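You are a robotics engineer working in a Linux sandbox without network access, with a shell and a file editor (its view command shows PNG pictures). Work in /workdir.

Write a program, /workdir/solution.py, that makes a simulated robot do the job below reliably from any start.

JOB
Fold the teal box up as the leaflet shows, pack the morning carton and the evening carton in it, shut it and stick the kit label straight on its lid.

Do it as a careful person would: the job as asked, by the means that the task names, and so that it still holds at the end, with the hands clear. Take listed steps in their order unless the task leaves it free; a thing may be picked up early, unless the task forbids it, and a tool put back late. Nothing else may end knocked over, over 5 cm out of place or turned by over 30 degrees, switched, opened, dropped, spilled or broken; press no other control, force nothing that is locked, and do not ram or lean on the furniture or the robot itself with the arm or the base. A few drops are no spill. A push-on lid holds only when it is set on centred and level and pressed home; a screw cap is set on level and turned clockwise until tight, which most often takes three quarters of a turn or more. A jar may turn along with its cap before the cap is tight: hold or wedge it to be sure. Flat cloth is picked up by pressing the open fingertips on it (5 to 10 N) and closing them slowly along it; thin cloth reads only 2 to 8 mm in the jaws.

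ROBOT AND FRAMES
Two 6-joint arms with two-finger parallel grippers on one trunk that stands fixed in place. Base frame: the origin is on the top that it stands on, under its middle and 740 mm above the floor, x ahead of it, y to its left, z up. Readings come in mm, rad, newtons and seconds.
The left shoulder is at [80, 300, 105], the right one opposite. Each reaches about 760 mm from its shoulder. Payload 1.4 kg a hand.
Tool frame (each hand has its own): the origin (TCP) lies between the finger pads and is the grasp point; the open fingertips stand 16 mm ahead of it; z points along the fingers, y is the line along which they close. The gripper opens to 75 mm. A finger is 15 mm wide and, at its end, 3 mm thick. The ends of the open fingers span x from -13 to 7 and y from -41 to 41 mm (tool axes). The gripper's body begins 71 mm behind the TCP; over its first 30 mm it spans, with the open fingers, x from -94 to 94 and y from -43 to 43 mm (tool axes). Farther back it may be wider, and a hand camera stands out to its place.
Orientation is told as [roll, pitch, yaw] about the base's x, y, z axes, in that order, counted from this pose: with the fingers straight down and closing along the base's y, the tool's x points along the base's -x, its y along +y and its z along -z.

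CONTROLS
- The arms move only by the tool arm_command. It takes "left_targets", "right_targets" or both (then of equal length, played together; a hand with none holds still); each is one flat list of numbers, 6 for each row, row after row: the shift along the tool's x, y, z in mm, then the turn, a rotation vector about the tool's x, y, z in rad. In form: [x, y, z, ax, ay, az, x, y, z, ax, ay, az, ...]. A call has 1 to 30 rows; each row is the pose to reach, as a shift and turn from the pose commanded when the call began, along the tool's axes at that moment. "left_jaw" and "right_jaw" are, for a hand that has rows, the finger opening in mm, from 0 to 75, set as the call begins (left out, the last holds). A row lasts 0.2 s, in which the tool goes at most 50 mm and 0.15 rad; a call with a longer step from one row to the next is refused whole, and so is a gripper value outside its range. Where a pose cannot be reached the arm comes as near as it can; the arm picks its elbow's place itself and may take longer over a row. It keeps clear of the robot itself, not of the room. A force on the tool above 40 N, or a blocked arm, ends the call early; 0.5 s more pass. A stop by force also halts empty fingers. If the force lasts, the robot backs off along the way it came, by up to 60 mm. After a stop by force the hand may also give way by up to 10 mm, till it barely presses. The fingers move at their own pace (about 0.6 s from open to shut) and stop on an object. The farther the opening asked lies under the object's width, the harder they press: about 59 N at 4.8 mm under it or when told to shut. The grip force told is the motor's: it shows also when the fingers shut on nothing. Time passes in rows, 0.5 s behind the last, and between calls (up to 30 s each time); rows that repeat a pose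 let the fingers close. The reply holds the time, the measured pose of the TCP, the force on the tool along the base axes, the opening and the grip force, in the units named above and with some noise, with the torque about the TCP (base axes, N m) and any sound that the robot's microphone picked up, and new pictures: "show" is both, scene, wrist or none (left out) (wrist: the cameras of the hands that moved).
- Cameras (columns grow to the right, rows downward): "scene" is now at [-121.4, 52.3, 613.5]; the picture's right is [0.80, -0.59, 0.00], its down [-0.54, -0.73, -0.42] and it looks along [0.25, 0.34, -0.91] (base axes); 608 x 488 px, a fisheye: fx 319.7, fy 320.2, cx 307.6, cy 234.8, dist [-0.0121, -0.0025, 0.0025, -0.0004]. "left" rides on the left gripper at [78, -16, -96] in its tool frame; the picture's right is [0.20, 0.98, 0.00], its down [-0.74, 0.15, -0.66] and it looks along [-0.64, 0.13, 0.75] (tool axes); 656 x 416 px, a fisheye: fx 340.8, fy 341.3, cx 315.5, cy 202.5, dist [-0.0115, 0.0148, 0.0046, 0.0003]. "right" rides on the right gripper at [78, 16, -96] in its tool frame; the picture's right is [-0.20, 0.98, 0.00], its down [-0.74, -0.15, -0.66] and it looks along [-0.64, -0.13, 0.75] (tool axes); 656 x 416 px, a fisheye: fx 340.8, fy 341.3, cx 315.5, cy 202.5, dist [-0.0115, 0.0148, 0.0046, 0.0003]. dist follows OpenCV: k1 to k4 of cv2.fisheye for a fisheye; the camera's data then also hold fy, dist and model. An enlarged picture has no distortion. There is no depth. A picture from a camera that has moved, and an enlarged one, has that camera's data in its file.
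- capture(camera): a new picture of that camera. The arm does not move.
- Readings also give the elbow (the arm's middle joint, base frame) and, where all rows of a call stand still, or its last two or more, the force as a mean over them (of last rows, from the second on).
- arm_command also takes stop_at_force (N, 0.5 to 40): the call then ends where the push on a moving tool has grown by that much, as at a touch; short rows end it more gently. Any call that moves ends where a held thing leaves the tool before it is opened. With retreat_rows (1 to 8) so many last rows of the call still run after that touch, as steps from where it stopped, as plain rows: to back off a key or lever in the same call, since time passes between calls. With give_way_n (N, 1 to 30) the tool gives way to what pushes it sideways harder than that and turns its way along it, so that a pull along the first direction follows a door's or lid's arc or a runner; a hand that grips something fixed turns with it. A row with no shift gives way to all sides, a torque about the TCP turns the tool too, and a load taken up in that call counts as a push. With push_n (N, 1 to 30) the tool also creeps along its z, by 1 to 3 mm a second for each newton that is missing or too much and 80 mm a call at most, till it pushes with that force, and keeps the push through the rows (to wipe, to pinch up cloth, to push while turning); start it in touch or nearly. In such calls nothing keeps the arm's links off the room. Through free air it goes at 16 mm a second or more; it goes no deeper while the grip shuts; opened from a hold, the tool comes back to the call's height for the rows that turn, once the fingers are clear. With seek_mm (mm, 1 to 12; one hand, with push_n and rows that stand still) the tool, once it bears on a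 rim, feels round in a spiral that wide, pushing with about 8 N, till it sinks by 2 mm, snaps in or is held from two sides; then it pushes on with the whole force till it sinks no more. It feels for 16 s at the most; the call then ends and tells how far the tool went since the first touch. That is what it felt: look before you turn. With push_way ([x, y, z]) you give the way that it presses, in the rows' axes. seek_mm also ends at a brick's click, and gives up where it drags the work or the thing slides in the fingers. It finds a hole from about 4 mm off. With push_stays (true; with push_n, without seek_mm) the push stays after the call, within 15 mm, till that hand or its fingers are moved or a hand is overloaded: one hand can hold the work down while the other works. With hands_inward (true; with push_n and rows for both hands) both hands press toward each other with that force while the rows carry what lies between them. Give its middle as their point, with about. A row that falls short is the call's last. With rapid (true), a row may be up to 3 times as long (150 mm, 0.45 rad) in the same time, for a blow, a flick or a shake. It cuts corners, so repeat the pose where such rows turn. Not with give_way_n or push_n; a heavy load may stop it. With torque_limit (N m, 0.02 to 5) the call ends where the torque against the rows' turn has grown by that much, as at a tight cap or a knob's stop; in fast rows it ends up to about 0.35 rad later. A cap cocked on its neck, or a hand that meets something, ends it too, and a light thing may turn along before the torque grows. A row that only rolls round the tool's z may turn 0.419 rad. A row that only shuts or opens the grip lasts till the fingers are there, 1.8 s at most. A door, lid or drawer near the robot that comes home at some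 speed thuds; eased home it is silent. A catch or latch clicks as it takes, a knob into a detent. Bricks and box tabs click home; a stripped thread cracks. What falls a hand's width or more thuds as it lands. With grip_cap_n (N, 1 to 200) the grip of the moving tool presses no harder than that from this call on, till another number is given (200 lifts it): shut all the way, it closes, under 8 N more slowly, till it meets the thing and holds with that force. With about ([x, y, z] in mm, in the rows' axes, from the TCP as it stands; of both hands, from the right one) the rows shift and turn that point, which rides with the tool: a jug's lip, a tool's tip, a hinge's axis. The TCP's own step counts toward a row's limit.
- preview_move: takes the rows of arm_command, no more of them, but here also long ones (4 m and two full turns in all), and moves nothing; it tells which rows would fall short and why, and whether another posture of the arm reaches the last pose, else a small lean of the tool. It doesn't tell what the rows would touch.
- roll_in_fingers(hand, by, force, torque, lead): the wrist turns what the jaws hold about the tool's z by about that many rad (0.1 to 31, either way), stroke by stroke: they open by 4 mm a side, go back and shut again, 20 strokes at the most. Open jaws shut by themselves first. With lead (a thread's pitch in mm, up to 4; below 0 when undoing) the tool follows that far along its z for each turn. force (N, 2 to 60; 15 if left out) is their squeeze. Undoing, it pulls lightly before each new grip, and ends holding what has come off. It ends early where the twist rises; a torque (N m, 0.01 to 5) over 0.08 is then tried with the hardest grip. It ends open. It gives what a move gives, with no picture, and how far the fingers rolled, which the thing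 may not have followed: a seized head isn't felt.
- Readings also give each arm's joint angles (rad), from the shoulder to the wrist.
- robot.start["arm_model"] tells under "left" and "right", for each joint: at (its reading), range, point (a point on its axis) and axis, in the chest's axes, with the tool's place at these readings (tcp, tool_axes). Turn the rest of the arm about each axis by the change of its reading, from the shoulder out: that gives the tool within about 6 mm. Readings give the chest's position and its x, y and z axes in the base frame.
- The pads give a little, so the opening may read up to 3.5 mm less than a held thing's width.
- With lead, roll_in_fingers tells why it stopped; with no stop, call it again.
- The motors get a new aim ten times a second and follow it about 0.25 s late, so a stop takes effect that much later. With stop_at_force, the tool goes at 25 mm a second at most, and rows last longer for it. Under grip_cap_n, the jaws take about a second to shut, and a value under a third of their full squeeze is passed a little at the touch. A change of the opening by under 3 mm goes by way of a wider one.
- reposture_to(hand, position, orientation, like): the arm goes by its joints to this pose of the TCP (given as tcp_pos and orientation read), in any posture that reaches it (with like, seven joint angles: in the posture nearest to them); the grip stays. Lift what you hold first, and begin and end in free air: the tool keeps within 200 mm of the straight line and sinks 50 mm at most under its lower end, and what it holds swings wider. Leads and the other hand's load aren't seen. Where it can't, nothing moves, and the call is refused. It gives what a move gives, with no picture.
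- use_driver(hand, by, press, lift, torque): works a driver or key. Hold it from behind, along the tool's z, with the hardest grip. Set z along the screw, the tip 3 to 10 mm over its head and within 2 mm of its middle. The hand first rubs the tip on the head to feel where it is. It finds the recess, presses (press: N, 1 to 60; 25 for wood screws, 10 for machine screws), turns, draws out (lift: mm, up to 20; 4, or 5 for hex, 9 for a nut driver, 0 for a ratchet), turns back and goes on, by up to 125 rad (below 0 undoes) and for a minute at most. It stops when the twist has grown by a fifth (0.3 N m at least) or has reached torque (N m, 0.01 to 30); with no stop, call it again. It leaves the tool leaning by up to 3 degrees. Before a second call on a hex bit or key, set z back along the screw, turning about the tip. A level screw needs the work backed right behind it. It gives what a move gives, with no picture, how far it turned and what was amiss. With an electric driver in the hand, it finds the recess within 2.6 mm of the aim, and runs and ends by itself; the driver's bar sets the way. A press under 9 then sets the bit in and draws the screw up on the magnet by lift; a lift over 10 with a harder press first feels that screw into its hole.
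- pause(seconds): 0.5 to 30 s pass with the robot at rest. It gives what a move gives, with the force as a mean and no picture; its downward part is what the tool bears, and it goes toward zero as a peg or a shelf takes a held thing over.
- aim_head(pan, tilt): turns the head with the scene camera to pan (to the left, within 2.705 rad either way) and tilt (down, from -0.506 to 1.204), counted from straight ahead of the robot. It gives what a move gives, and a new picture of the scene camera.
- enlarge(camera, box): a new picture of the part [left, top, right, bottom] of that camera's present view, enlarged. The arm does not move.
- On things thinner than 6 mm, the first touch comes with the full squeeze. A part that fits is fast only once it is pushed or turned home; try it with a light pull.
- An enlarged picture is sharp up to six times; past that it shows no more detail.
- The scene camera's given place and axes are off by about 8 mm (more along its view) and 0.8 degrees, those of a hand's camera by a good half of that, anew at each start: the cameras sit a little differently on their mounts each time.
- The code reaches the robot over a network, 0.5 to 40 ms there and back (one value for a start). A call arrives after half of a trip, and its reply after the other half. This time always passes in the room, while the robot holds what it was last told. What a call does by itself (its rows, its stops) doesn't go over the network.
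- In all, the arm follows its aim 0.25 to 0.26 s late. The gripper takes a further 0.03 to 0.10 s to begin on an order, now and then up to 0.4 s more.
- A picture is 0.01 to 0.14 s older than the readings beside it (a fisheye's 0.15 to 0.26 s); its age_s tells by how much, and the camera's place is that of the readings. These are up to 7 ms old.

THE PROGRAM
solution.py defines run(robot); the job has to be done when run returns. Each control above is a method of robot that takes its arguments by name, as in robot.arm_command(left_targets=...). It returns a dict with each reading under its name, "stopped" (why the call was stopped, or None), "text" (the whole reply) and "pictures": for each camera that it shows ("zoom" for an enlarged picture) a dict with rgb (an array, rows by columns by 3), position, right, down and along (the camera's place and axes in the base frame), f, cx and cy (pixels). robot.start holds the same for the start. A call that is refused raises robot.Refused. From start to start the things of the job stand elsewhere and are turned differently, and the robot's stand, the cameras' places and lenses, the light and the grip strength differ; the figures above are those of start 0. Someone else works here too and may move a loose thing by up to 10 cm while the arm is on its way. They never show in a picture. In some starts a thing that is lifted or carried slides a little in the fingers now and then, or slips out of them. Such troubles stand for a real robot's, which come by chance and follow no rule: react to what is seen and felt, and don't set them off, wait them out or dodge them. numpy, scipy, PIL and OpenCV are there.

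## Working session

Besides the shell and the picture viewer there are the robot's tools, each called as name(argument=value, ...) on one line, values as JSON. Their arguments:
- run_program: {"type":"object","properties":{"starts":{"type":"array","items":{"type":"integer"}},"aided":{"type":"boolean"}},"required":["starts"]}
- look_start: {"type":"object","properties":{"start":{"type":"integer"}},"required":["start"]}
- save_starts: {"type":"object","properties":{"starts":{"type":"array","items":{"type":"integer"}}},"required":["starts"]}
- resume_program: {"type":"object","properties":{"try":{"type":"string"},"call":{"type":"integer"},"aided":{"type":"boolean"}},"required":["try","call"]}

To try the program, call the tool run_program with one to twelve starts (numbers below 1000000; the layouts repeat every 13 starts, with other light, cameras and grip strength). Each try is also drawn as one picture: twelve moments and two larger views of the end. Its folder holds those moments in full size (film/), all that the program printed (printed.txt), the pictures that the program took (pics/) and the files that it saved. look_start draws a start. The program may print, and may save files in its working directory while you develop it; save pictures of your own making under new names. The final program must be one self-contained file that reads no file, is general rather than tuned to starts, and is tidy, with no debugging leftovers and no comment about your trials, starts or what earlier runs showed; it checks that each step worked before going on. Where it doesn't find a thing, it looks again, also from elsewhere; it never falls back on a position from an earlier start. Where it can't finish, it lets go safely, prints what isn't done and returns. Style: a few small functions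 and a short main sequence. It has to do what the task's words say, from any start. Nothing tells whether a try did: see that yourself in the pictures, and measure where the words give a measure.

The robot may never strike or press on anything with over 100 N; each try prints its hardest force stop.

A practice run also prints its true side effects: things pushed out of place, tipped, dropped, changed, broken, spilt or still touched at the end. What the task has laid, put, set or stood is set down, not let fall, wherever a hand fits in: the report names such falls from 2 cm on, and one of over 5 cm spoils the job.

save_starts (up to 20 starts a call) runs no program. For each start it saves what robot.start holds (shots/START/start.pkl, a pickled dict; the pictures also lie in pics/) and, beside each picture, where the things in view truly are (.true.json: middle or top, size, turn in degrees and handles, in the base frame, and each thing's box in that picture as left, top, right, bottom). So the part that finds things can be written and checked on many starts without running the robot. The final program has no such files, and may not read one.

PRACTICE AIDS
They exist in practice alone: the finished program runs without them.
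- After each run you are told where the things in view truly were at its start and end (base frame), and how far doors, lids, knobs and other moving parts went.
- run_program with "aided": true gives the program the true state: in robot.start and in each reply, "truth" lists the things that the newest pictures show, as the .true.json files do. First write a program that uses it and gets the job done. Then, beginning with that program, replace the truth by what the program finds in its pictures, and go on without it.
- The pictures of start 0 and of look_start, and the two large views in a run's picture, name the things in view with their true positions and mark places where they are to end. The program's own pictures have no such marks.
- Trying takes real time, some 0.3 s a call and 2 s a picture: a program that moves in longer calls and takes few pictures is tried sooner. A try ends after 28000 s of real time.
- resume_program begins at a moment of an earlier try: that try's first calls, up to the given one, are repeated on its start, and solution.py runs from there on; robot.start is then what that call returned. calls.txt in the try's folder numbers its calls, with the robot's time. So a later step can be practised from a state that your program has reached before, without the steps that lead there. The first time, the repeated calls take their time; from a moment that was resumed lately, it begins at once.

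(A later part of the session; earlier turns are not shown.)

```bash
cd /workdir/dev; cat rig.py find.py lab.py
```

```text
from cal import *
import re  # top

# ---- Moving the arms ----

OPEN = 75.0
PARKED = np.array([-0.3, -0.3, 1.75, 1.1, 1.57, 0.0])
UPRIGHT = aim([0, 0, 0], -Z, -Y)
# Upright cylinders round the robot's fixed parts and the table: x, y, radius and height.
BODY = np.array([(60, 300, 78, 180), (60, -300, 78, 180), (0, 0, 35, 900), (0, 0, 55, 50)], float)
TABLE = (0, 0, 2000, 0)


class Trouble(Exception):
    pass


class Arm:
    """One arm, led through stations: true poses, each with the force that the fingertips are to exert there."""

    def __init__(self, rig, hand):
        self.rig, self.hand, self.errors = rig, hand, ERROR_MEAN
        self.side, self.mirror = -SIDE[hand], np.array([-SIDE[hand], 1, 1])
        self.jaw, self.grip, self.load, self.trail = OPEN, None, 0, []
        self.hear(rig.state)
        self.restart(self.read, lost=True)

    def restart(self, sent, lost):
        self.sent, self.wanted, self.drag, self.lost = sent, joints(self.hand, sent), np.zeros(6), lost
        self.goal, self.push = true_pose(self.hand, self.errors, self.wanted), np.zeros(3)

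    def hear(self, state):
        self.read = rpy_pose(state[self.hand + "_tcp_pos"], state[self.hand + "_orientation"])
        self.q, self.width = joints(self.hand, self.read), state[self.hand + "_gripper_width"]

    @property
    def other(self):
        return self.rig.arms["left" if self.hand == "right" else "right"]

    @property
    def strain(self):
        return joints(self.hand, self.sent) - FRICTION * self.drag - self.q

    @property
    def pose(self):
        return true_pose(self.hand, self.errors, self.q, STIFFNESS * self.strain)

    @property
    def felt(self):
        """The force that the fingertips exert, told by how far the soft joints give way."""
        return np.linalg.lstsq(levers(self.hand, self.q) / (STIFFNESS * FRICTION)[:, None], self.strain / FRICTION, rcond=None)[0]

    def at(self, where, stance, point=TIP, push=(0, 0, 0), box=None):
        """A station for a point of the hand, in the box's frame, mirrored so that x points to this hand's own side.

        The stance gives in degrees the hand's lean outward, its lean to the front and its spin from the front outward.
        """
        (out, front, spin), box = np.radians(stance), self.rig.box if box is None else box
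        T = shift(*self.mirror * where) @ turn("y", self.side * out) @ turn("x", front) @ turn("z", self.side * spin)
        return box @ T @ UPRIGHT @ shift(*-self.mirror[[1, 0, 2]] * point), box[:3, :3] @ (self.mirror * push)

    def where(self, point=TIP, pose=None):
        T = inverse(self.rig.box) @ (self.pose if pose is None else pose)
        return self.mirror * carry(T, self.mirror[[1, 0, 2]] * point)

    def lag(self, station):
        """How far the fingers have given way sideways from a station, in the axes that stations are given in."""
        behind = (inverse(self.pose) @ station[0])[:2, 3]
        return self.mirror * (self.rig.box[:3, :3].T @ self.pose[:3, :2] @ behind)

    def joints(self, T):
        return true_joints(self.hand, self.errors, T)

    def balls(self, q):
        """The balls that cover this arm with its fingertips and its load."""
        tips = [(4, -3, s * max(self.jaw, self.width) / 2, 3, 14) for s in (1, -1)]
        return balls(self.hand, q, tips + [(4, 0, 0, 5, self.load)])

    def room(self, T):
        """Millimetres by which poses keep clear of the joints' limits, the robot's own body and the things about."""
        return np.minimum(leeway(self.joints(T)), post_gap(balls(self.hand, joints(self.hand, T)), self.rig.posts()))

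    def commands(self, path):
        """Joint commands that lead by as much as the joints' friction and the force will hold the arm back."""
        poses, pushes = (np.array(column) for column in zip(*path))
        wanted = np.clip(self.joints(poses), LOW + 0.03, HIGH - 0.03)
        led = wanted + give(self.hand, wanted, pushes)
        for i, q in enumerate(wanted):
            self.drag, self.wanted = np.clip(self.drag + 3 * (q - self.wanted) / FRICTION, -1, 1), q
            led[i] += FRICTION * self.drag
        self.goal, self.push = path[-1]
        return np.vstack([joints(self.hand, self.sent), np.clip(led, LOW + 0.015, HIGH - 0.015)])

    def strides(self, way):
        """The steps between joint angles, each as a share of the longest that a row may be."""
        poses = forward(self.hand, way)
        return (length(to_row(inverse(poses[:-1]) @ poses[1:]).reshape(-1, 2, 3)) / [48, 0.143]).max(1)

    def way(self, stations, step=25.0):
        path = [(self.goal, self.push)]
        for station in stations:
            (T, push), (last, pushed) = station if isinstance(station, tuple) else (station, np.zeros(3)), path[-1]
            poses = between(last, T, step, least=length(push - pushed) / 2.5)
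            path += [(P, pushed + (push - pushed) * (i + 1) / len(poses)) for i, P in enumerate(poses)]
        return path[1:]

    def move(self, *stations, jaw=None, cap=200, step=25.0, rest=0):
        path = self.way(stations, step)
        self.trail += [(inverse(self.rig.box) @ T, self.jaw) for T, _ in [(self.goal, 0)] + path[1:-1:2]]
        self.rig.play({self: path + path[-1:] * rest}, jaw, cap)
        self.rig.check(length(self.felt) < length(self.push) + 11, f"the {self.hand} hand is blocked")

    def pinch(self, cap, thinnest, thickest):
        self.move(self.goal, jaw=0, cap=cap, rest=6)
        self.rig.check(thinnest <= self.width <= thickest, f"the {self.hand} hand's grasp missed")

    def leave(self, *stations, **options):
        """Moves on to a place in free air, from which there is no need to go back."""
        self.move(*stations, **options)
        self.trail = []

    def rise(self, height, **options):
        self.leave(self.goal, shift(z=height) @ self.goal, **options)

    def will_leave(self, *steps):
        """Lays down the stations and jaw openings by which the hand is to let go."""
        self.trail = [(inverse(self.rig.box) @ station[0], jaw) for station, jaw in steps[::-1]]

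    def release(self):
        """Gets clear of the box by the way that was laid down, or else by the way that the hand came."""
        trail, self.grip = self.trail[::-1], None
        for jaw, steps in itertools.groupby(trail, key=lambda step: step[1]):
            poses = [self.rig.box @ T for T, _ in steps]
            del self.trail[-len(poses):]
            self.rig.play({self: self.way([self.goal] * (1 if jaw == self.jaw else 4) + poses, 18)}, None if jaw == self.jaw else jaw)

    def route(self, end):
        """Joint angles by which the arm gets to the end with the most room, straight or by way of two more postures."""
        about, posts, chance = np.vstack([self.other.balls(self.other.q), self.rig.rims()]), self.rig.posts(), self.rig.chance

        def room(q):
            own = self.balls(q)
            reach = carry(turn("z", SIDE[self.hand] * q[:, 0]), own[:, 1, :3] - [60, 300 * SIDE[self.hand], 0])[:, 0]
            return np.minimum.reduce([gap(own, about), post_gap(own, posts), reach - 90])

        def shortfall(stops):
            way = np.concatenate([np.linspace(a, b, 4 + int(12 * np.abs(b - a).max()))[1:] for a, b in zip(stops, stops[1:])])
            needed = np.minimum((np.abs(way[:, None] - stops[[0, -1]]).max(2) * 40 + ends).min(1), 25)
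            return np.linalg.norm(np.maximum(needed - room(way), 0), 4)

        stops = np.linspace(self.wanted, end, 4)
        ends, spare = room(stops[[0, -1]]) - 3, np.array([0.1, 0.1, 0.1, 0.1, 0.5, 0.1])
        least = shortfall(stops)
        for size in np.resize([0.1, 0.2, 0.4], 300):
            if least < 3:
                break
            other, change = stops.copy(), chance.normal(0, 0.6, 6) + chance.uniform(0, 2, 6) * (PARKED - stops[1:3].mean(0))
            other[1:3] = np.clip(stops[1:3] + size * chance.uniform(0, 1, (2, 1)) * change, LOW + spare, HIGH - spare)
            if (short := shortfall(other)) < least:
                stops, least = other, short
        if least > 8: self.rig.note(f"tight route {least:.0f}", self)  # dev
        self.rig.check(least < 28, f"the {self.hand} arm finds no free way")
        return stops

    def travel(self, station, jaw=None):
        """Lets go of the box and goes through free air to a station, joint by joint."""
        self.release()
        if self.lost:
            T = forward(self.hand, np.clip(joints(self.hand, shift(z=5) @ self.read), LOW + 0.04, HIGH - 0.04))
            self.rig.call("reposture_to", hand=self.hand, position=T[:3, 3].tolist(), orientation=pose_rpy(T).tolist())
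            self.restart(T, lost=False)
        self.jaw = self.jaw if jaw is None else jaw
        stops = self.route(np.clip(self.joints(station[0] if isinstance(station, tuple) else station), LOW + 0.03, HIGH - 0.03))
        way = [np.linspace(a, b, int(15 * self.strides(np.linspace(a, b, 13)).max()) + 2)[1:] for a, b in zip(stops, stops[1:])]
        self.rig.play({self: [(T, np.zeros(3)) for T in true_pose(self.hand, self.errors, np.vstack(way))]}, jaw)

    def park(self, posture=PARKED):
        if np.abs(self.wanted - posture).max() > 0.15:
            self.travel(forward(self.hand, posture))

    def look(self):
        self.rig.call("pause", seconds=0.5)
        view = View(self.rig.robot.capture(camera=self.hand)["pictures"][self.hand])
        view.pose = self.pose @ mount(self.hand) @ from_row(self.errors[16:])
        return view


class Rig:
    """The robot, and what is known of the box and of the things about it."""

    def __init__(self, robot):
        self.robot, self.state, self.chance = robot, robot.start, np.random.default_rng(0)
        self.arms = {hand: Arm(self, hand) for hand in SIDE}
        self.box, self.folds, self.things, self.clicked = SAME, {}, {}, False
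        self.scene, self.scene_error, self.table_edge, self.walls = None, SAME, None, []

    def note(self, *args, **kwargs): pass  # dev

    def check(self, good, complaint):
        if not good:
            raise Trouble(complaint)

    def call(self, control, **arguments):
        try:
            self.state = getattr(self.robot, control)(**arguments)
        except self.robot.Refused as refusal:
            raise Trouble(str(refusal)) from refusal
        self.clicked |= "click" in self.state["text"]
        for arm in self.arms.values():
            arm.hear(self.state)
        return self.state

    def obstacles(self):
        things = [(*T[:2, 3], *((80, 76) if name == "feeder" else (48, 18))) for name, T in self.things.items()]
        return np.array(things + self.walls, float).reshape(-1, 4)

    def posts(self):
        return np.vstack([TABLE, BODY, self.obstacles()])

    def rims(self):
        return as_balls(carry(self.box, folded(self.folds)[::3]))

    def park(self):
        for arm in sorted(self.arms.values(), key=lambda arm: arm.grip is not None):
            arm.park()

    def play(self, paths, jaw=None, cap=200):
        """Plays the arms' paths together; the jaw and the cap on its force are those of the first arm."""
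        n, first = max(len(path) for path in paths.values()), next(iter(paths))
        ways = {arm: arm.commands((path + path[-1:] * n)[:n]) for arm, path in paths.items()}
        parts = np.floor(np.max([arm.strides(way) for arm, way in ways.items()], 0)).astype(int) + 1
        marks = np.cumsum(np.repeat(1 / parts, parts))
        order = {} if jaw is None else {first.hand + "_jaw": float(jaw), "grip_cap_n": cap}
        first.jaw = first.jaw if jaw is None else jaw
        for chunk in np.split(marks, range(30, len(marks), 30)):
            for arm, way in ways.items():
                poses = forward(arm.hand, np.transpose([np.interp(chunk, range(n + 1), column) for column in way.T]))
                order[arm.hand + "_targets"], arm.sent = to_row(inverse(arm.sent) @ poses).ravel().tolist(), poses[-1]
            reply, order = self.call("arm_command", **order), {}
            if reply["stopped"] or "out of reach" in reply["text"]:
                return self.take_up(paths, chunk, reply["stopped"] or "a pose was out of reach")

    def take_up(self, paths, chunk, why):
        """A stop resets both arms' commands. They go on if all it means is that card has left fingers that carry nothing."""
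        before = {arm: (arm.goal, arm.push) for arm in self.arms.values()}
        for arm in before:
            arm.restart(arm.read, lost=True)
        stop = re.search(r"row (\d+) \((\w+) hand\).*left the tool", why)
        self.check(stop and not self.arms[stop[2]].load and not self.arms[stop[2]].grip, why)
        done = int(chunk[min(int(stop[1]), len(chunk)) - 1])
        self.play({arm: arm.way(paths.get(arm, [])[done:] or [station]) for arm, station in before.items()})
from rig import *
from scipy.ndimage import median_filter  # top

# ---- Finding things ----

LANES = np.arange(-280, 281, 10.0)
TOPS = {"blank": CARD, "morning": 17, "evening": 17, "label": 75}


def screens(rig):
    """Balls round all of the robot that may stand before the head's camera."""
    more = [(0, 0, 0, z, 42) for z in range(-70, 200, 45)] + [(4, x, -12, -120, 10) for x in range(0, 70, 15)]
    arms = [np.vstack([arm.balls(q), balls(arm.hand, q, more)[len(BALLS):]])
            for arm in rig.arms.values() for q in [joints(arm.hand, arm.pose)]]
    return np.vstack(arms + [(0, 0, 0, 55)] + [(-0.25 * z, 0, z, 25) for z in range(60, 400, 30)]) + [0, 0, 0, 4]


def look_about(rig, pan=0.0):
    rig.scene = View(rig.call("aim_head", pan=pan, tilt=1.1)["pictures"]["scene"], rig.scene_error, screens(rig))
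    return rig.scene


def look_at(rig, points, border=15):
    """An enlarged picture of the points from the head's camera."""
    uv, size = rig.scene.pixels(points), np.array(rig.scene.red.shape[::-1])
    half = min(np.ptp(uv, axis=0).max() / 2 + border, size[1] / 2 - 1)
    middle = np.clip((uv.min(0) + uv.max(0)) / 2, half, size - half - 1)
    part = np.r_[middle - half, middle + half].astype(int).tolist()
    return View(rig.robot.enlarge(camera="scene", box=part)["pictures"]["zoom"], rig.scene_error, screens(rig))


def table_border(view, blank, xs):
    """How far the dark table reaches along xs in each lane, and whether the leaflet with its teal drawings stands there."""
    grey = view.plan(np.minimum(view.red, view.blue), SAME, xs, LANES)
    bright = cv2.erode((grey > 1.55 * np.median(view.plan(view.red, SAME, np.arange(0, 250, 5.0), LANES))).astype(np.uint8), np.ones((7, 2)))
    border = median_filter(np.where(bright.any(1), bright.argmax(1) - 1, len(xs) - 1), 9, mode="nearest")
    apart = 1 - cv2.dilate(cover(view, inverse(blank) @ view.pose, {}), np.ones((15, 15)))
    beyond = np.arange(len(xs)) - border[:, None]
    drawings = view.plan(view.colours[..., TEAL] * apart, SAME, xs, LANES)[(beyond > 0) & (beyond < 40)]
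    return xs[border], drawings.sum() > 40


def survey(rig):
    """Finds the flat blank, the cartons and the label, from several sides if need be, and the table's borders."""
    found = {name: (0, SAME) for name in TOPS}
    for pan, lean in ((0.0, None), (0.0, 0), (0.8, 0), (-0.8, 0), (-0.8, 0.4), (0.8, 0.4)):
        for arm in rig.arms.values() if lean is not None else ():
            arm.park(PARKED + [0, lean, -lean, 0, 0, 0])
        view = look_about(rig, pan)
        for name, top in TOPS.items():
            span, cell = (350, 7) if name == "blank" else (700, 4)
            rough = match(view, name, shift(150, 0, top), span, range(0, 360, 10), cell)[1]
            found[name] = best([found[name], match(view, name, rough, 15, range(-8, 9, 2), cell / 2)])
        rig.note("found " + " ".join(f"{n} {s:.2f} {place_of(T) * [1, 1, 57.3]}" for n, (s, T) in found.items()))  # dev
        if lean is not None and min(score for score, _ in found.values()) > 0.55:
            break
    for name, (score, _) in found.items():
        rig.check(score > 0.35, f"the {name} is nowhere to be seen")
    rig.things = {name: shift(z=-TOPS[name]) @ T for name, (_, T) in found.items()}
    rig.box, rig.things["feeder"] = rig.things.pop("blank"), rig.things.pop("label") @ shift(y=40)
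    rig.park()
"""development helpers"""
import pickle, os, re, glob, time, json, numpy as np
from find import *
from rig0 import Rec
np.set_printoptions(precision=1,suppress=True,linewidth=200)
LONG={'front wall':'front','back wall':'back','tuck flap':'tuck','outer wall':'outer','wall top':'top','inner wall':'inner','lid wing':'wing'}
def pname(n):
    n=n.replace('teal box ','')
    for a,b in LONG.items(): n=n.replace(a,b)
    return n
def short(n): return n if n in ('lid','tuck') else n[0].upper() if ' ' not in n else n[0]+''.join(w[0] for w in n.split()[1:]).upper()
def angles(r): return {pname(t['name']):t['now'] for t in r.get('truth',[]) if 'now' in t and t['name'].startswith('teal')}
def thing(r,name='teal box'): return ([t for t in r.get('truth',[]) if t['name']==name]+[None])[0]
def tplace(t): return place(*t['centre'][:2],np.radians(t['yaw']))
def fl(F): return ' '.join(f'{short(k)}{v:.0f}' for k,v in sorted(F.items()) if abs(v)>1.5 and not(abs(v-89.5)<2.2 and k[-3:] in('ear','ter','ner','top')))
def tline(r):
    b=thing(r)
    return (f"box{[int(v) for v in b['centre']]}{b['yaw']:.0f}/{b['tilt']} ".replace(', ',',') if b else '')+fl(angles(r))
def fmt(v): return '('+' '.join(f'{x:.1f}' for x in v)+')'
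NO=lambda:int(re.search(r'start(\d+)',os.getcwd()).group(1))
def truths(no):
    T={t['name']:t for t in json.load(open(f'/workdir/shots/{no%13}/pics/000_scene.true.json'))['things']}
    lab=tplace(T['kit label']) if 'kit label' in T else place(185,-477,-np.pi/2)
    return tplace(T['teal box']),{'feeder':lab@shift(y=40),**{n:tplace(T[n+' carton']) for n in ('morning','evening')}}
class Lab(Rig):
    fake=False
    def __init__(s,robot):
        super().__init__(robot if s.fake else Rec(robot)); s.out=open('out.txt','w');s.stage=0
        if robot.start['clock']>0.5:
            d=pickle.load(open(min(glob.glob(f'/workdir/dev/saves/{NO()}_*.pkl'),key=lambda f:abs(float(f.split('_')[-1][:-4])-robot.start['clock'])),'rb'));s.robot.n=d.pop('n')
            for h,a in d.pop('arms').items(): s.arms[h].__dict__.update(a);s.arms[h].hear(robot.start)
            s.__dict__.update(d)
    def note(rig,tag,*arms,point=TIP,box=False):
        o=''
        for a in arms:
            I=inverse(rig.box);w=a.where(point)
            o+=f'{a.hand[0]}:{fmt(w)} e{fmt(w-a.where(point,a.goal))} F{fmt(a.mirror*(I[:3,:3]@a.felt))} w{a.width:.1f} '
        if box: o+=f'B{fmt(place_of(rig.box)*[1,1,57.3])} '+fl(rig.folds)+' |'
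        print(f'[{rig.robot.n}]',tag,o,tline(rig.state),*rig.robot.__dict__.pop('heard',[]),file=rig.out,flush=True)
    def save(s,name):
        if s.fake: return
        d={k:v for k,v in s.__dict__.items() if k not in ('robot','state','arms','out')};d['n']=s.robot.n
        d['arms']={h:{k:v for k,v in a.__dict__.items() if k!='rig'} for h,a in s.arms.items()}
        pickle.dump(d,open(f'{s.state["clock"]:.1f}.save','wb'));print(f'=== call {s.robot.n} t={s.state["clock"]} next: {name}',file=s.out,flush=True)
def staged(robot,stages,upto=None):
    rig=robot.rig if hasattr(type(robot),'report') else Lab(robot);names=[n for n,_ in stages];first=names.index(rig.stage) if rig.stage else 0
    for name,f in stages[first:]:
        rig.stage=name;rig.save(name)
        if name==upto: break
        try: f(rig)
        except Exception as e:
            if rig.fake: raise
            import traceback;print('FAILED',repr(e)[:200],[f'{t.name}:{t.lineno}' for t in traceback.extract_tb(e.__traceback__)[1:]],file=rig.out,flush=True);rig.note('then',*rig.arms.values());rig.save('fail');break
    return rig
```

```bash
cd /workdir/dev; cat lay.py fold.py
```

```text
from rig import *
from lab import note  # dev
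import itertools

FACING = -np.pi / 2
# The middle and the mean radius of the flat blank's friction on the table.
BALANCE, SPREAD = np.array([0.0, 50.0, 0.0]), 125.0
# Spots on the right half of its edge where a fingertip may push it, with the way inward.
EDGES = [(15, -110.3, 0, 1), (70, -110.3, 0, 1), (131, -78, -1, 0), (185, -47, 0, 1), (210.5, -28, -1, 0), (210.5, 28, -1, 0),
         (185, 47, 0, -1), (131, 78, -1, 0), (127, 170, -1, 0), (105, 194, -0.33, -0.94), (73, 230, -1, 0), (30, 262, 0, -1)]


def crowding(rig, B, spare):
    """How badly the flat blank at B would be in the way of the other things."""
    rim = carry(B, RIM_POINT[::4])[:, :2]
    cost = 5 * max(0, rim[:, 0].max() + 15 - rig.wall_ahead) + 5 * max(0, rig.wall_behind + 15 - rim[:, 0].min())
    for x, y, radius, height in rig.posts()[5:]:
        cost += height / 9 * max(0, radius + spare - np.linalg.norm(rim - [x, y], axis=1).min())
    return cost


def working_place(rig):
    """The freest place for the flat blank between the arms, with its lid pointing away from the robot."""
    places = [place(x, y, FACING) for x in np.arange(min(rig.edge - 90, 240), 90, -10) for y in np.arange(-300, 301, 10)]
    return min(places, key=lambda B: crowding(rig, B, 25) - 0.6 * B[0, 3] + 0.3 * abs(B[1, 3]))


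def pushes():
    """The ways to push the flat blank: the spot on its edge, the direction and how the blank then moves, step by step."""
    for (x, y, dx, dy), s, slant in itertools.product(EDGES, (1, -1), (-0.3, 0, 0.3)):
        spot, way = np.array([s * x, y, 0.0]), carry(turn("z", slant), [s * dx, dy, 0])
        spin = np.cross(spot - BALANCE, way) / (SPREAD**2 + np.sum((spot - BALANCE) ** 2))
        step = shift(*spot + 8 * way) @ turn("z", 8 * spin[2]) @ shift(*-spot)
        yield spot, way, [np.linalg.matrix_power(step, n) for n in range(26)]


def pushing_pose(arm, spot, way, places):
    """The pose in the blank's frame with which the arm's trailing fingertips can follow it through the places."""
    across, best = np.cross(way, [0, 0, 1]), (10, None)
    for trail, lean, camera in itertools.product((0.15, 0.4), (-0.6, -0.3, 0, 0.3, 0.6), (across, -across, way)):
        T = aim(spot, lean * across - trail * way - [0, 0, 1], camera)
        T = T @ shift(5 if T[2, 0] > 0 else -5.8, 0, -16.3)
        if min(margin(arm.hand, shift(z=z) @ B @ T) for B in (places[0], places[-1]) for z in (0, 40)) > 0.1:
            room = min(arm.room(B @ T) for B in places[::4] + places[-1:])
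            best = max(best, (room, T), key=lambda option: option[0])
    return best[1]


def plan_push(rig, goal):
    """The push that brings the blank nearest to the goal: arm, pose and direction in the blank's frame, places passed."""

    def cost(B):
        off = np.linalg.norm(carry(B, BALANCE) - carry(goal, BALANCE))
        return np.hypot(0.8 * off, 150 * place_of(inverse(goal) @ B)[2]) + 0.3 * off + risk(B)

    def risk(B):
        return crowding(rig, B, 8) + 4 * max(0, carry(B, BALANCE)[0] + 30 - rig.edge)

    options = []
    for spot, way, steps in pushes():
        places = [rig.box @ step for step in steps]
        worst = np.maximum.accumulate([risk(B) for B in places])
        options += [(cost(places[n]) + 2 * (worst[n] - worst[0]), spot, way, places[:n + 1]) for n in range(1, len(places))]
    for _, spot, way, places in sorted(options, key=lambda option: option[0]):
        for arm in sorted(rig.arms.values(), key=lambda arm: arm.side * carry(rig.box, spot)[1]):
            if (T := pushing_pose(arm, spot, way, [rig.box @ shift(*-20 * way)] + places)) is not None:
                return arm, T, way, places
    raise Trouble("the flat box lies out of reach")


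def push_blank(rig, goal):
    arm, T, way, places = plan_push(rig, goal)
    poses = [places[0] @ shift(*-16 * way) @ T] + [B @ shift(*-2 * way) @ T for B in places]
    # Beyond the table's edge the card droops, so the fingertips go lower there.
    poses = [shift(z=-np.clip(0.4 * (P[0, 3] - rig.edge - 15), 0, 10)) @ P for P in poses]
    arm.travel(shift(z=40) @ poses[0], jaw=1)
    arm.move(shift(z=8) @ poses[0], *[(P, np.array([0, 0, -0.8])) for P in poses], step=9)
    note(rig, f"pushed {len(places)} {place_of(places[-1]) * [1, 1, 57.3]}", arm)  # dev
    arm.move(shift(z=12) @ places[-1] @ shift(*-6 * way) @ T, shift(z=40) @ places[-1] @ T)
    rig.box = places[-1]
    arm.park()


def lay_out(rig):
    """Pushes the flat blank to the working place."""
    for _ in range(20):
        survey(rig)
        goal = working_place(rig)
        if (np.abs(place_of(inverse(goal) @ rig.box)) < [16, 12, 0.07]).all():
            return
        push_blank(rig, goal)
    raise Trouble("the flat box could not be brought between the arms")


def viewpoints(arm, middle, count):
    """Widely differing poses about a point, from each of which the hand's camera sees much of the flat blank."""
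    chance, rim = np.random.default_rng(0), carry(arm.rig.box, RIM_POINT)

    def draw(roll):
        p = middle + chance.uniform([-130, -130, 30], [110, 130, 100]) + [0, 60 * SIDE[arm.hand], 0]
        away = unit((p - [60, 300 * SIDE[arm.hand], 0]) * [1, 1, 0])
        lean = chance.uniform(-0.1, 0.8) * away + chance.uniform(-0.4, 0.4) * np.cross(away, [0, 0, 1])
        return aim(p, lean - [0, 0, 1], -away) @ turn("z", roll + chance.uniform(-0.3, 0.3))

    def merit(T):
        camera = T @ mount(arm.hand)
        rays = unit(carry(inverse(camera), rim))
        seen = (rays[:, 2] > 0.6) & (np.abs(rays[:, 1] + 0.15) < 0.4)
        return (seen * unit(camera[:3, 3] - rim)[:, 2]).sum() + 20 * min(arm.room(T) - 28, 0)

    return [max((draw(roll) for _ in range(30)), key=merit) for roll in np.linspace(-1.5, 1.5, count)]


def calibrate(rig):
    """Learns both arms' errors and the blank's exact place from the hands' views of it."""
    sights, tips = [], []
    for arm in rig.arms.values():
        seen = []
        for T in viewpoints(arm, working_place(rig)[:3, 3], 11):
            if arm.room(T) < 20:
                continue
            arm.travel(T, jaw=75)
            view = arm.look()
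            if sight := sight_blank(view, rig.box):
                sights.append((arm.hand, arm.q, *sight))
            seen.append(view)
        tips.append((arm.hand, seen[0], sight_fingertips(seen, mount(arm.hand))))
        note(rig, f"sights {len(sights)} tips {len(seen)}")  # dev
        arm.park()
    errors, rig.box, rest = fit_errors(sights, tips, rig.box)
    for hand, arm in rig.arms.items():
        arm.errors = errors[hand]
    note(rig, f"calibrated {rest:.2f}", box=True)  # dev


from lab import survey  # dev
from lay import *
from lab import zoom, head, thing, tplace, angles  # dev

X, Y, Z = np.eye(3)
OPEN = 75.0


def locate(rig):
    if not rig.fake:
        head(rig)
        rig.box = rig.gauge @ tplace(thing(rig.state))
        rig.folds.update({k: v for k, v in angles(rig.state).items() if abs(v) > 3})
    note(rig, "located", box=True)


def ray(flat, up, angle):
    """The direction of a panel that has turned by so many degrees from flat toward up."""
    return np.cos(np.radians(angle)) * flat + np.sin(np.radians(angle)) * up


def hold(arm, spot, force, stance=(35, 0, 90), brace=(0, 0), height=45):
    """Presses the card onto the table with the shut fingers, braced against the other hand's push."""
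    def at(z, push=(0, 0, 0)):
        return arm.at((*spot, z), stance, CORNER, push)

    arm.travel(at(height), jaw=1)
    arm.move(at(20), at(12), at(7), at(CARD), at(CARD, -force * Z), at(CARD, (*brace, -force)))
    note(arm.rig, "hold", arm, point=CORNER)  # dev


def poke(arm, hinge, flat, length, stance, finger, lift, push, top):
    """Bends a panel up from the table: one open finger presses against its cut edge and takes it along by friction."""
    point = (CORNER[0], finger * OPEN / 2, CORNER[2])

    def at(angle, shifted=(0, 0, 0), force=(0, 0, 0)):
        return arm.at(hinge + length * ray(flat, Z, angle) + shifted, stance, point, force)

    def lifting(angle, share=1):
        force = lift * min(1, angle / 10) * ray(flat, Z, angle + 90) - push * ray(flat, Z, angle)
        return at(angle, bitten, share * force)

    arm.travel(at(0, 7 * flat + 40 * Z), jaw=OPEN)
    for _ in range(3):
        arm.move(*[at(0, 7 * flat + z * Z) for z in (20, 10, 5, 2)], at(0, 7 * flat, -Z), at(0, 4 * flat, -Z - flat),
                 at(0, flat, -Z - 2 * flat), at(0, force=-1.5 * Z - push * flat), rest=1)
        bitten = arm.where(point, true_pose(arm.hand, arm.errors, arm.q)) - hinge - length * flat
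        note(arm.rig, "bite", arm, point=point)  # dev
        arm.move(*[lifting(angle) for angle in np.r_[0:6:1.5, 6:top + 1:3]])
        stuck = np.dot(arm.felt, arm.push) > 0.6 * np.dot(arm.push, arm.push)
        note(arm.rig, f"lifted {stuck}", arm, point=point)  # dev
        arm.move(*[lifting(top * (0.4 + 0.6 * share), share) for share in (0.8, 0.6, 0.4, 0.2, 0)], at(0.4 * top, 9 * flat))
        if stuck:
            arm.rise(25)
            return 0.6 * (top - 10)
    raise Trouble("the finger slips off the card's edge")


def sweep(arm, panel, along, length, stance, force, top, depth=13, dwell=9):
    """Folds a bent panel over: the shut fingers reach behind its edge and follow its arc, making up for their lag."""
    folds, (_, (dx, dy), distance, _) = arm.rig.folds, PANELS[panel]
    flat, start, lag = np.array([abs(dx), dy, 0]), folds.get(panel, 0), np.zeros(3)
    hinge = distance * flat + along * (X if dy else Y) + CARD / 2 * Z

    def at(angle, force=0, shifted=(0, 0, 0)):
        upright = max(angle, 90)
        where = hinge + length * ray(flat, Z, angle) - depth * ray(flat, Z, upright) - 4 * ray(flat, Z, upright + 90)
        way = ray(flat, Z, angle + 90) - 1.5 * max(0, np.cos(np.radians(angle))) ** 2 * ray(flat, Z, angle)
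        return arm.at(where + shifted, stance(angle), CORNER, force * way)

    arm.travel(at(start, shifted=10 * flat + 35 * Z), jaw=1)
    arm.move(at(start, shifted=10 * flat), at(start), step=12)
    for angles in np.array_split(np.linspace(start + 5, top, 16), 4):
        arm.move(*[at(angle, force * min(1, (angle - start) / 25), lag) for angle in angles], step=12)
        lag = np.clip(lag + arm.lag(at(angles[-1])), -15, 15)
        folds[panel] = angles[-1]  # dev
        note(arm.rig, f"swept {angles[-1]:.0f} {lag}", arm, point=CORNER)  # dev
    arm.rig.call("pause", seconds=dwell)
    note(arm.rig, "held", arm, point=CORNER)  # dev
    folds[panel] = max(start, 0.58 * top)
    arm.move(*[at(np.interp(share, [0, 1], [folds[panel] - 10, top]), share * force) for share in np.linspace(1, 0, 9)], step=16)
    arm.rise(35)
    note(arm.rig, "released")  # dev


def hinged(point, axis, angle):
    return shift(*point) @ turn(axis, np.radians(angle)) @ shift(*np.negative(point))


def bend_back(rig):
    worker, holder = rig.arms["right"], rig.arms["left"]
    hold(holder, (10, -10), 12, brace=(0, 1))
    hinge = np.array([95, 51.5, 0])
    if carry(rig.box, [0, 197, 0])[0] < rig.edge + 20:
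        rig.folds["back"] = poke(worker, hinge, Y, 145.5, (20, -3.5, 90), -1, 1, 4, 27)
    sweep(worker, "back", 95, 145.5, lambda a: (35, -10 + 0.3 * a, 90), 1.1, 85, 18)
    holder.rise(30)
    holder.park()
    locate(rig)


def bend_front(rig):
    """Tips the box onto its back, takes the front wall that then stands in the air and folds it against the table."""
    arm, back = rig.arms["right"], rig.folds["back"]

    def on_lid(angle, above=0):
        return arm.at((40, 51.5, 5 + above) + 85 * ray(Y, Z, angle), (25, 0, 90), CORNER)

    def on_wall(tilt, slope, above=0, box=rig.box):
        box = box @ hinged((0, 51.5, 0), "x", -tilt) @ hinged((0, -51.5, 1.5), "x", tilt + 90 - slope)
        return arm.at((30, -51.5, 34 + above), (30, 0, 90), CORNER, box=box)

    arm.travel(on_lid(back, 30), jaw=1)
    arm.move(*[on_lid(angle) for angle in np.linspace(back + 10, 12, 10)], step=12)
    note(rig, "tipped", arm)  # dev
    arm.move(on_lid(12, 130), on_wall(back, back + 17, 50), jaw=60)
    zoom(rig)  # dev
    arm.move(on_wall(back, back + 17), step=12)
    arm.move(on_wall(back, back + 17), jaw=0, rest=5, grip_cap_n=30)
    note(rig, "pinched", arm)  # dev
    zoom(rig)  # dev
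    arm.move(*[on_wall(share * back, 100 + share * (back - 83)) for share in np.linspace(1, 0, 14)], rest=1)
    note(rig, "lowered", arm)  # dev
    zoom(rig)  # dev
    arm.move(on_wall(0, 75))
    arm.move(on_wall(0, 75), jaw=40, rest=2)
    arm.move(on_wall(0, 75, 50))
    rig.folds["front"] = 54
    locate(rig)


def raise_back(rig):
    worker, holder = rig.arms["right"], rig.arms["left"]
    hold(holder, (120, 0), 13, (40, 0, 0), height=30)
    sweep(worker, "back", 100, 144, lambda a: (38, 8, 90), 1.3, 142, 20)
    holder.rise(40)
    locate(rig)


def raise_front(rig):
    worker, holder = rig.arms["right"], rig.arms["left"]
    hold(holder, (40, 12), 12, (35, 12, 90), (0, -1))
    sweep(worker, "front", 45, 58.8, lambda a: (35, 15 - 0.1 * a, 90), 3.8, 162)
    holder.rise(70)
    locate(rig)


def on_front(arm, slope=91, above=0, lifted=0, force=0):
    box = shift(z=lifted) @ arm.rig.box @ hinged((0, -51.5, 1.5), "x", 90 - slope)
    return arm.at((62, -51.5, 32 + above), (33 if arm.rig.folds.get(arm.hand + " outer", 0) < 20 else 20, 0, 90), CORNER, -force * Z, box)


def grip_front(arm):
    """Takes the front wall between the fingers, sets it upright and presses it onto the table."""
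    slope = min(arm.rig.folds["front"] + 2, 90)
    arm.travel(on_front(arm, slope, 50), jaw=50)
    arm.move(on_front(arm, slope), step=14)
    arm.move(on_front(arm, slope), jaw=0, rest=5, grip_cap_n=40)
    if arm.rig.folds["front"] < 60:
        arm.move(on_front(arm, 100, force=6))
        arm.rig.call("pause", seconds=8)
        note(arm.rig, "held", arm, point=CORNER)  # dev
    arm.move(on_front(arm), on_front(arm, force=8))
    arm.rig.folds["front"] = 90
    note(arm.rig, "gripped", arm, point=CORNER)  # dev


def fold_ear(arm, wall, stance, top=150):
    s, lag = PANELS[wall][1][1], np.zeros(3)
    hinge = np.array([85, s * 51.5, 34])
    leaning = hinged((0, s * 51.5, 1.5), "x", s * (arm.rig.folds[wall] - 90))

    def at(angle, force=0, shifted=(0, 0, 0)):
        way = ray(X, -s * Y, angle + 90)
        return arm.at(carry(leaning, hinge + 34 * ray(X, -s * Y, angle) - 8 * way) + shifted, stance(angle), TIP, force * way)

    arm.travel(at(-18, shifted=30 * X + 25 * Z), jaw=1)
    arm.move(at(-18, shifted=25 * X), at(-18), step=14)
    for angles in np.array_split(np.linspace(0, top, 12), 3):
        arm.move(*[at(angle, 1.3, lag) for angle in angles])
        lag = np.clip(lag + arm.lag(at(angles[-1])), -8, 8)
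        arm.rig.folds[f"{arm.hand} {wall} ear"] = angles[-1]  # dev
        note(arm.rig, f"ear {angles[-1]:.0f}", arm)  # dev
    arm.rig.call("pause", seconds=5)
    arm.rig.folds[f"{arm.hand} {wall} ear"] = 88
    arm.move(*[at(angle) for angle in (130, 110, 90, 70)], at(70, shifted=25 * X + 35 * Z))
    note(arm.rig, "released")  # dev


def ears(rig):
    worker, holder = rig.arms["right"], rig.arms["left"]
    worker.park()
    grip_front(holder)
    locate(rig)
    fold_ear(worker, "front", lambda a: (21, 0, 90))
    fold_ear(worker, "back", lambda a: (42, 30, np.interp(a, [70, 130], [0, 80])), 158)
```

```bash
cd /workdir/dev; cat side.py pack.py lid.py label.py
```

```text
from fold import *

BLADE = (-9.4, -6.5, -11.3)


def on_side(arm, above=0, force=0, box=None):
    return arm.at((85, -5 if "wing" in str(arm.rig.folds) else 12, 26 + above), (0, 50, 0), TIP, -force * Z, box)


def grip_side(arm):
    arm.travel(on_side(arm, 60), jaw=34)
    arm.move(on_side(arm), step=14)
    arm.move(on_side(arm), jaw=0, rest=5, grip_cap_n=45)
    arm.move(on_side(arm, force=8))
    note(arm.rig, "clamped", arm)  # dev


def release_side(arm):
    arm.move(on_side(arm))
    arm.move(on_side(arm), jaw=30, rest=2)
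    arm.move(on_side(arm, 50), shift(*arm.rig.box[:3, :3] @ [15 * arm.side, -35, 0]) @ on_side(arm, 60)[0])


def behind_side(arm, angle, force=0, shifted=(0, 0, 0)):
    where = (88.2, -26, 1.5) + 104 * ray(X, Z, angle) + shifted
    return arm.at(where, (np.interp(angle, [20, 90], [42, 10]), angle / 3.5, (angle - 96) / 4), TIP, force * ray(X, Z, angle + 90))


def astride(arm, depth, lean, jaw, push=(-1.5, 0, 0), angle=90):
    """The outer fingertip against the outer wall, so far below its top."""
    where = (89.7, -8, 1.5) + (59 - depth) * ray(X, Z, angle)
    return arm.at(where, (lean, 28, 0), (0.5, -jaw / 2, 16), push)


def roll_over(arm):
    """Pushes the outer wall upright and the inner one over its top, and ends with the fingers astride them."""
    def rolling(angle, jaw=0):
        way = ray(X, Z, angle + 90)
        return arm.at((88, -8, 60.6) + 46 * ray(X, Z, angle) - 4 * way, (12, 28, 0), (0.5, jaw / 2, 16), 1.4 * way - 0.3 * X)

    if arm.rig.folds.get(arm.hand + " inner", 0) < 30:
        arm.travel(behind_side(arm, 25, shifted=35 * X + 30 * Z), jaw=1)
        arm.move(*[behind_side(arm, angle, 0.7) for angle in np.linspace(25, 90, 8)])
        arm.move(*[rolling(angle) for angle in range(95, 150, 6)])
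        arm.move(rolling(155, 20), rolling(160, 45), *[rolling(angle, 60) for angle in range(165, 190, 4)], jaw=60)
    else:
        arm.travel(astride(arm, -45, 45, 75, (0, 0, 0), 32), jaw=75)
        arm.move(*[astride(arm, 13, np.interp(angle, [45, 90], [45, 12]), 75, -0.5 * X, angle) for angle in range(30, 91, 10)])
    arm.move(astride(arm, 13, 12, 46), astride(arm, 15, 12, 46), astride(arm, 18, 12, 46), jaw=46, rest=2)
    arm.rig.call("pause", seconds=9)
    note(arm.rig, "rolled", arm)  # dev


def seat_tab(arm):
    """Squeezes the two walls lightly and strokes down them, which sinks the tab into its slot, then presses it home."""
    def stroke(depth, force):
        return arm.at((85, -28 + 0.53 * depth, 60.6 - depth), (0, 28, 0), TIP, (0, 0.3 * force, -force))

    def on_top(height, force=0):
        return arm.at((80.5, -5, height), (66, 25, 0), (-4, -4.3, 2), (0.1 * force, 0, -force))

    rig = arm.rig
    rig.clicked = False
    rig.folds.update({f"{arm.hand} {panel}": 90 for panel in ("outer", "top", "inner")})
    arm.move(astride(arm, 26, 4, 46), astride(arm, 38, -3, 46, (-1, 0, -4)), step=8)
    for _ in range(3):
        try:
            arm.move(astride(arm, 38, -3, 36, (-0.5, 0, -2)), jaw=36, grip_cap_n=200)
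            arm.move(*[astride(arm, 38, -2, jaw, -2 * Z) for jaw in (28, 20, 12)], *[stroke(38, force) for force in (2, 3, 5)],
                     *[stroke(depth, 7) for depth in range(41, 53, 2)], stroke(51, 4), jaw=8.9, grip_cap_n=25)
        except Slip:
            arm.other.move(arm.other.last)
        note(rig, "stroked", arm)  # dev
        if rig.clicked:
            break
    arm.move(stroke(48, 0), jaw=30, rest=1)
    arm.rise(70)
    arm.travel(on_top(85), jaw=1)
    arm.move(on_top(70), on_top(63, 2), on_top(62, 14), step=5, rest=4)
    note(rig, "pressed", arm)  # dev
    arm.move(on_top(63), on_top(85))
    check(rig.clicked, f"the {arm.hand} tab did not click into its slot")
from side import *


def wrist_gap(arm, T):
    return gap(balls(arm.hand, joints(arm.hand, T))[1:5], arm.rig.rims())


def carton_grasp(rig, carton, height):
    """The arm that has most room for it, and its poses at a carton, above the box and at the carton's place in it."""
    options = []
    for arm, lean, along in itertools.product(rig.arms.values(), np.arange(-0.3, 0.65, 0.15), (-15, 0, 15)):
        grasp = shift(along, 0, 5) @ turn("y", lean) @ aim([0, 0, 16], -Z, X)

        def room(T):
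            return min(25, *(min(arm.room(P), wrist_gap(arm, P) + 8) for P in (T, shift(z=90 - T[2, 3]) @ T)))

        # The closing fingers set a carton straight that they meet a little askew.
        takes = [(carton @ turn("z", flip + skew) @ turn("x", tilt) @ grasp, 25 * (abs(skew) + abs(tilt)))
                 for flip in (0, np.pi) for skew in (-0.25, 0, 0.25) for tilt in (-0.12, 0, 0.12)]
        takes = [(room(T) - cost, T) for T, cost in takes]
        puts = [(room(T), T) for T in (rig.box @ shift(0, 5, height) @ turn("z", flip) @ grasp for flip in (0, np.pi))]
        (a, take), (b, put) = best(takes), best(puts)
        options.append((min(a, b) - 5 * abs(lean - 0.2) - 0.2 * abs(along), arm, take, put))
    note(rig, f"grasp {best(options)[0]:.0f}")  # dev
    return best(options)[1:]


def pack(rig, name, height):
    arm, take, put = carton_grasp(rig, rig.things.pop(name), height)
    above = shift(z=95 - put[2, 3]) @ put
    before = shift(*-45 * rig.box[:3, 1]) @ above
    arm.travel(shift(z=50) @ take, jaw=OPEN)
    arm.move(shift(z=15) @ take, take, step=10)
    arm.move(take, jaw=0, rest=6, grip_cap_n=25)
    note(rig, "taken", arm)  # dev
    check(abs(arm.width - 44) < 5, f"the fingers missed the {name} carton")
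    arm.rise(95 - take[2, 3])
    arm.travel(before)
    arm.move(above, shift(z=10) @ put, put, (put, -2 * Z), step=10)
    note(rig, "put", arm)  # dev
    arm.move(put, jaw=54, rest=3, grip_cap_n=200)
    arm.move(above, before)
    arm.park()
from pack import *


def fold_wing(arm, top=156):
    lag, lid, start = np.zeros(3), panel_frames(arm.rig.folds)["lid"], arm.rig.folds.get(arm.hand + " wing", 0)

    def at(angle, force=0, shifted=(0, 0, 0)):
        way = lid[:3, :3] @ ray(X, Z, angle + 90)
        where = carry(lid, (76.6, 151, 1.5) + 38 * ray(X, Z, angle)) - 6 * way + shifted
        return arm.at(where, (52, 35, np.interp(angle, [70, 130], [0, 80])), TIP, force * way)

    arm.travel(at(start - 18, shifted=35 * X + 25 * Z), jaw=1)
    arm.move(at(start - 18, shifted=25 * X), at(start - 18), step=14)
    for angles in np.array_split(np.linspace(start, top, 12), 3):
        arm.move(*[at(angle, 2.1, lag) for angle in angles])
        lag = np.clip(lag + arm.lag(at(angles[-1])), -8, 8)
        arm.rig.folds[arm.hand + " wing"] = angles[-1]  # dev
        note(arm.rig, f"wing {angles[-1]:.0f}", arm)  # dev
    zoom(arm.rig, (0, 30, 100), 110)  # dev
    arm.rig.call("pause", seconds=5)
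    arm.rig.folds[arm.hand + " wing"] = 90
    arm.move(*[at(angle) for angle in (130, 110, 90, 70)], at(70, shifted=30 * X + 20 * Z))
    note(arm.rig, "released")  # dev


def fold_tuck(arm, top=100):
    folds = arm.rig.folds

    def at(angle, back=0):
        flap = panel_frames({**folds, "tuck": angle})["tuck"] @ shift(0, 210, 1.5) @ turn("x", -np.pi / 2)
        return arm.at((55, 0, 28), (55, 0, 90), (0.5, 0, 16 + back), box=arm.rig.box @ flap)

    start = folds.get("tuck", 0)
    arm.travel(at(start, 50), jaw=50)
    arm.move(at(start), step=14)
    arm.move(at(start), jaw=0, rest=6, grip_cap_n=30)
    note(arm.rig, "pinched", arm)  # dev
    folds["tuck"] = top  # dev
    arm.move(*[at(angle) for angle in np.linspace(start, top, 21)])
    note(arm.rig, "turned", arm)  # dev
    zoom(arm.rig, (0, 30, 100), 110)  # dev
    arm.rig.call("pause", seconds=7)
    folds["tuck"] = 0.6 * top
    arm.move(*[at(angle) for angle in np.linspace(top, 0.6 * top, 9)])
    arm.move(at(0.6 * top), jaw=14, rest=2, grip_cap_n=200)
    arm.move(at(0.6 * top, 50))
    note(arm.rig, "released")  # dev


def on_rim(arm, above=0, force=0):
    return arm.at((84.5, -12, 62 + above), (45, 10, 0), (3, -2, 16), -force * Z)


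def shut_lid(arm, holder):
    """One open finger bends the tuck flap under and draws the lid down by it, then the other one takes the lid over."""
    folds, lag = arm.rig.folds, np.zeros(3)
    front, rear = (5.8, 22.5, 16), (5.8, -22.5, 16)

    def on_tuck(back, lid, tuck, force=0, pull=0, shifted=(0, 0, 0)):
        flap = panel_frames({"back": back, "lid": lid, "tuck": tuck})["tuck"]
        return arm.at(carry(flap, (0, 248, 0)) + shifted, (35, 30, 90), front, flap[:3, :3] @ (0, pull, force))

    def on_lid(height, lean, force):
        return arm.at((0, -8, height), (35, lean, 90), rear, -force * Z)

    holder.travel(on_rim(holder, 30), jaw=1)
    holder.move(on_rim(holder, 8), on_rim(holder), on_rim(holder, force=12), step=6)
    note(arm.rig, "holding", holder, point=(3, -2, 16))  # dev
    start = [folds["back"], folds.get("lid", 0), folds["tuck"], 0.5, 0]
    bent = [90, start[1] + 8, 105, 2.6, 0.8]
    arm.travel(on_tuck(*start[:3], shifted=25 * Z), jaw=45)
    folds.update(back=90, lid=bent[1], tuck=105)  # dev
    arm.move(*[on_tuck(*state) for state in np.linspace(start, bent, 10)], step=10)
    note(arm.rig, "bent", arm, point=front)  # dev
    lag = arm.lag(on_tuck(*bent))
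    for states in np.array_split(np.linspace(bent, [90, 70, 114, 2.4, 1], 16), 4):
        folds.update(lid=states[-1, 1], tuck=states[-1, 2])  # dev
        arm.move(*[on_tuck(*state, lag) for state in states])
        behind = arm.lag(on_tuck(*states[-1]))
        lag = np.clip(lag + behind, -10, 10)
        note(arm.rig, f"drawn {states[-1, 1]:.0f} {behind}", arm, point=front)  # dev
        check(np.linalg.norm(behind) < 16, "the lid sticks")
    zoom(arm.rig)  # dev
    folds.update(lid=90, tuck=90)
    arm.move(on_lid(84, 26, 1), on_lid(63, -3, 3), on_lid(62, -3, 5), step=5)
    note(arm.rig, "shut", arm, point=rear)  # dev
    arm.rig.call("pause", seconds=10)
    note(arm.rig, "held", arm, point=rear)  # dev
    arm.move(on_lid(63, -3, 0), on_lid(110, -3, 0), step=10)
    holder.move(on_rim(holder), on_rim(holder, 30))
    note(arm.rig, "released")  # dev
from lid import *

FINGER_EDGE = np.array([(6, 2, 16), (-5, 2, 16), (-17, 4, 3), (-30, 7, -11), (-50, 15, -32), (6, 7, -11), (6, 15, -32)])
LABEL_CORNERS = np.array([(-30, -42.5, 0), (30, -42.5, 0), (30, 42.5, 0), (-30, 42.5, 0)])
LABEL_PLACE = shift(10, 0, 63)


def label_spot(azimuth):
    """Where the fingertips pinch the label, with y along the fingers."""
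    return shift(np.clip(20 * azimuth, -15, 15), -27 - 5 * abs(np.sin(azimuth))) @ turn("z", azimuth)


def pinching(tilt, camera, jaw=0):
    """The hand's pose about its lower fingertip."""
    return turn("x", tilt) @ aim([0, 0, 16], -Z, camera * X) @ shift(y=-camera * jaw / 2)


def scoop(label, azimuth, tilt, camera):
    """Poses by which the lower finger gets under the label's overhang and lifts it, and the pose that pinches it."""
    low = -2 - 15 / np.tan(tilt)
    return [label @ label_spot(azimuth) @ shift(0, y, z) @ pinching(tilt, camera, jaw)
            for y, z, jaw in ((-28, 30, 50), (-28, low, 50), (0, low, 50), (0, 1, 50), (0, 1, 14), (0, 1, 0))]


def laying(target, spot, tilt, camera, share=0):
    """The hand's pose with the label's far edge at its place; at share 1 the label is straight, at 0 it lies flat."""
    reach = carry(inverse(spot), LABEL_CORNERS)[:, 1].max()
    slope = share * (np.pi / 2 - tilt)
    return target @ spot @ shift(0, reach * (1 - np.cos(slope)), reach * np.sin(slope) + 1) @ pinching(tilt, camera)


def block_gap(T, half, spheres):
    beyond = np.abs(carry(inverse(T), spheres[:, :3])) - half
    return (np.linalg.norm(np.maximum(beyond, 0), axis=1) + np.minimum(beyond.max(1), 0) - spheres[:, 3]).min()


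def best_laying(arm, spot, camera):
    """The room for it, the label's place and the hand's tilt."""
    options = []
    for flip, tilt in itertools.product((0, np.pi), np.radians(np.arange(35, 61, 5))):
        target = arm.rig.box @ LABEL_PLACE @ turn("z", flip)
        low, high = laying(target, spot, tilt, camera), shift(z=25) @ laying(target, spot, tilt, camera, 1)
        presser = balls(arm.other.hand, joints(arm.other.hand, on_label(arm.other, 0, 0)[0]))
        room = min(arm.room(low), arm.room(high), gap(balls(arm.hand, joints(arm.hand, low))[1:], presser[1:]))
        options.append((min(room, 15) + 20 * tilt, target, tilt))
    return best(options)


def label_grasp(rig, label):
    options, feeder = [], (label @ shift(0, 38, -50), [60, 61, 50])
    for arm, azimuth, camera in itertools.product(rig.arms.values(), np.radians(np.arange(-90, 91, 10)), (1, -1)):
        for tilt in np.radians(np.arange(30, 76, 5)):
            poses = scoop(label, azimuth, tilt, camera)
            if min(margin(arm.hand, T) for T in poses) > 0.05:
                finger = np.pad(carry(poses[2], (FINGER_EDGE + 25 * Y) * [1, camera, 1]), [(0, 0), (0, 1)])
                room = min(min(arm.room(T), block_gap(*feeder, balls(arm.hand, joints(arm.hand, T))[1:])) for T in poses)
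                merit = min(room, 8) + 4 * min(block_gap(*feeder, finger), 2) + 20 * tilt
                options.append((merit + best_laying(arm, label_spot(azimuth), camera)[0], arm, azimuth, tilt, camera))
    note(rig, f"grasp {best(options)[0]:.0f} {best(options)[1].hand} {np.degrees(best(options)[2:4])} {best(options)[4]}")  # dev
    return best(options)[1:]


def take_label(rig, label):
    feeder = rig.things.pop("feeder")
    arm, azimuth, tilt, camera = label_grasp(rig, label)
    rig.things["feeder"], poses = feeder, scoop(label, azimuth, tilt, camera)
    arm.travel(poses[0], jaw=50)
    arm.move(*poses[1:4], step=6)
    note(rig, "scooped", arm)  # dev
    arm.move(poses[4], jaw=14, step=7, rest=1, grip_cap_n=200)
    arm.move(poses[5], jaw=0, rest=3)
    note(rig, "pinched", arm)  # dev
    arm.move(shift(*label[:3, :3] @ [0, 22, 65]) @ poses[5], step=4)
    note(rig, "peeled", arm)  # dev
    return arm, label_spot(azimuth), camera


def on_label(arm, x, y, above=0, force=0):
    return arm.at((x, y, above), (35, 10, 0), (0.5, -1.8, 16), -force * Z, arm.rig.box @ LABEL_PLACE)
```

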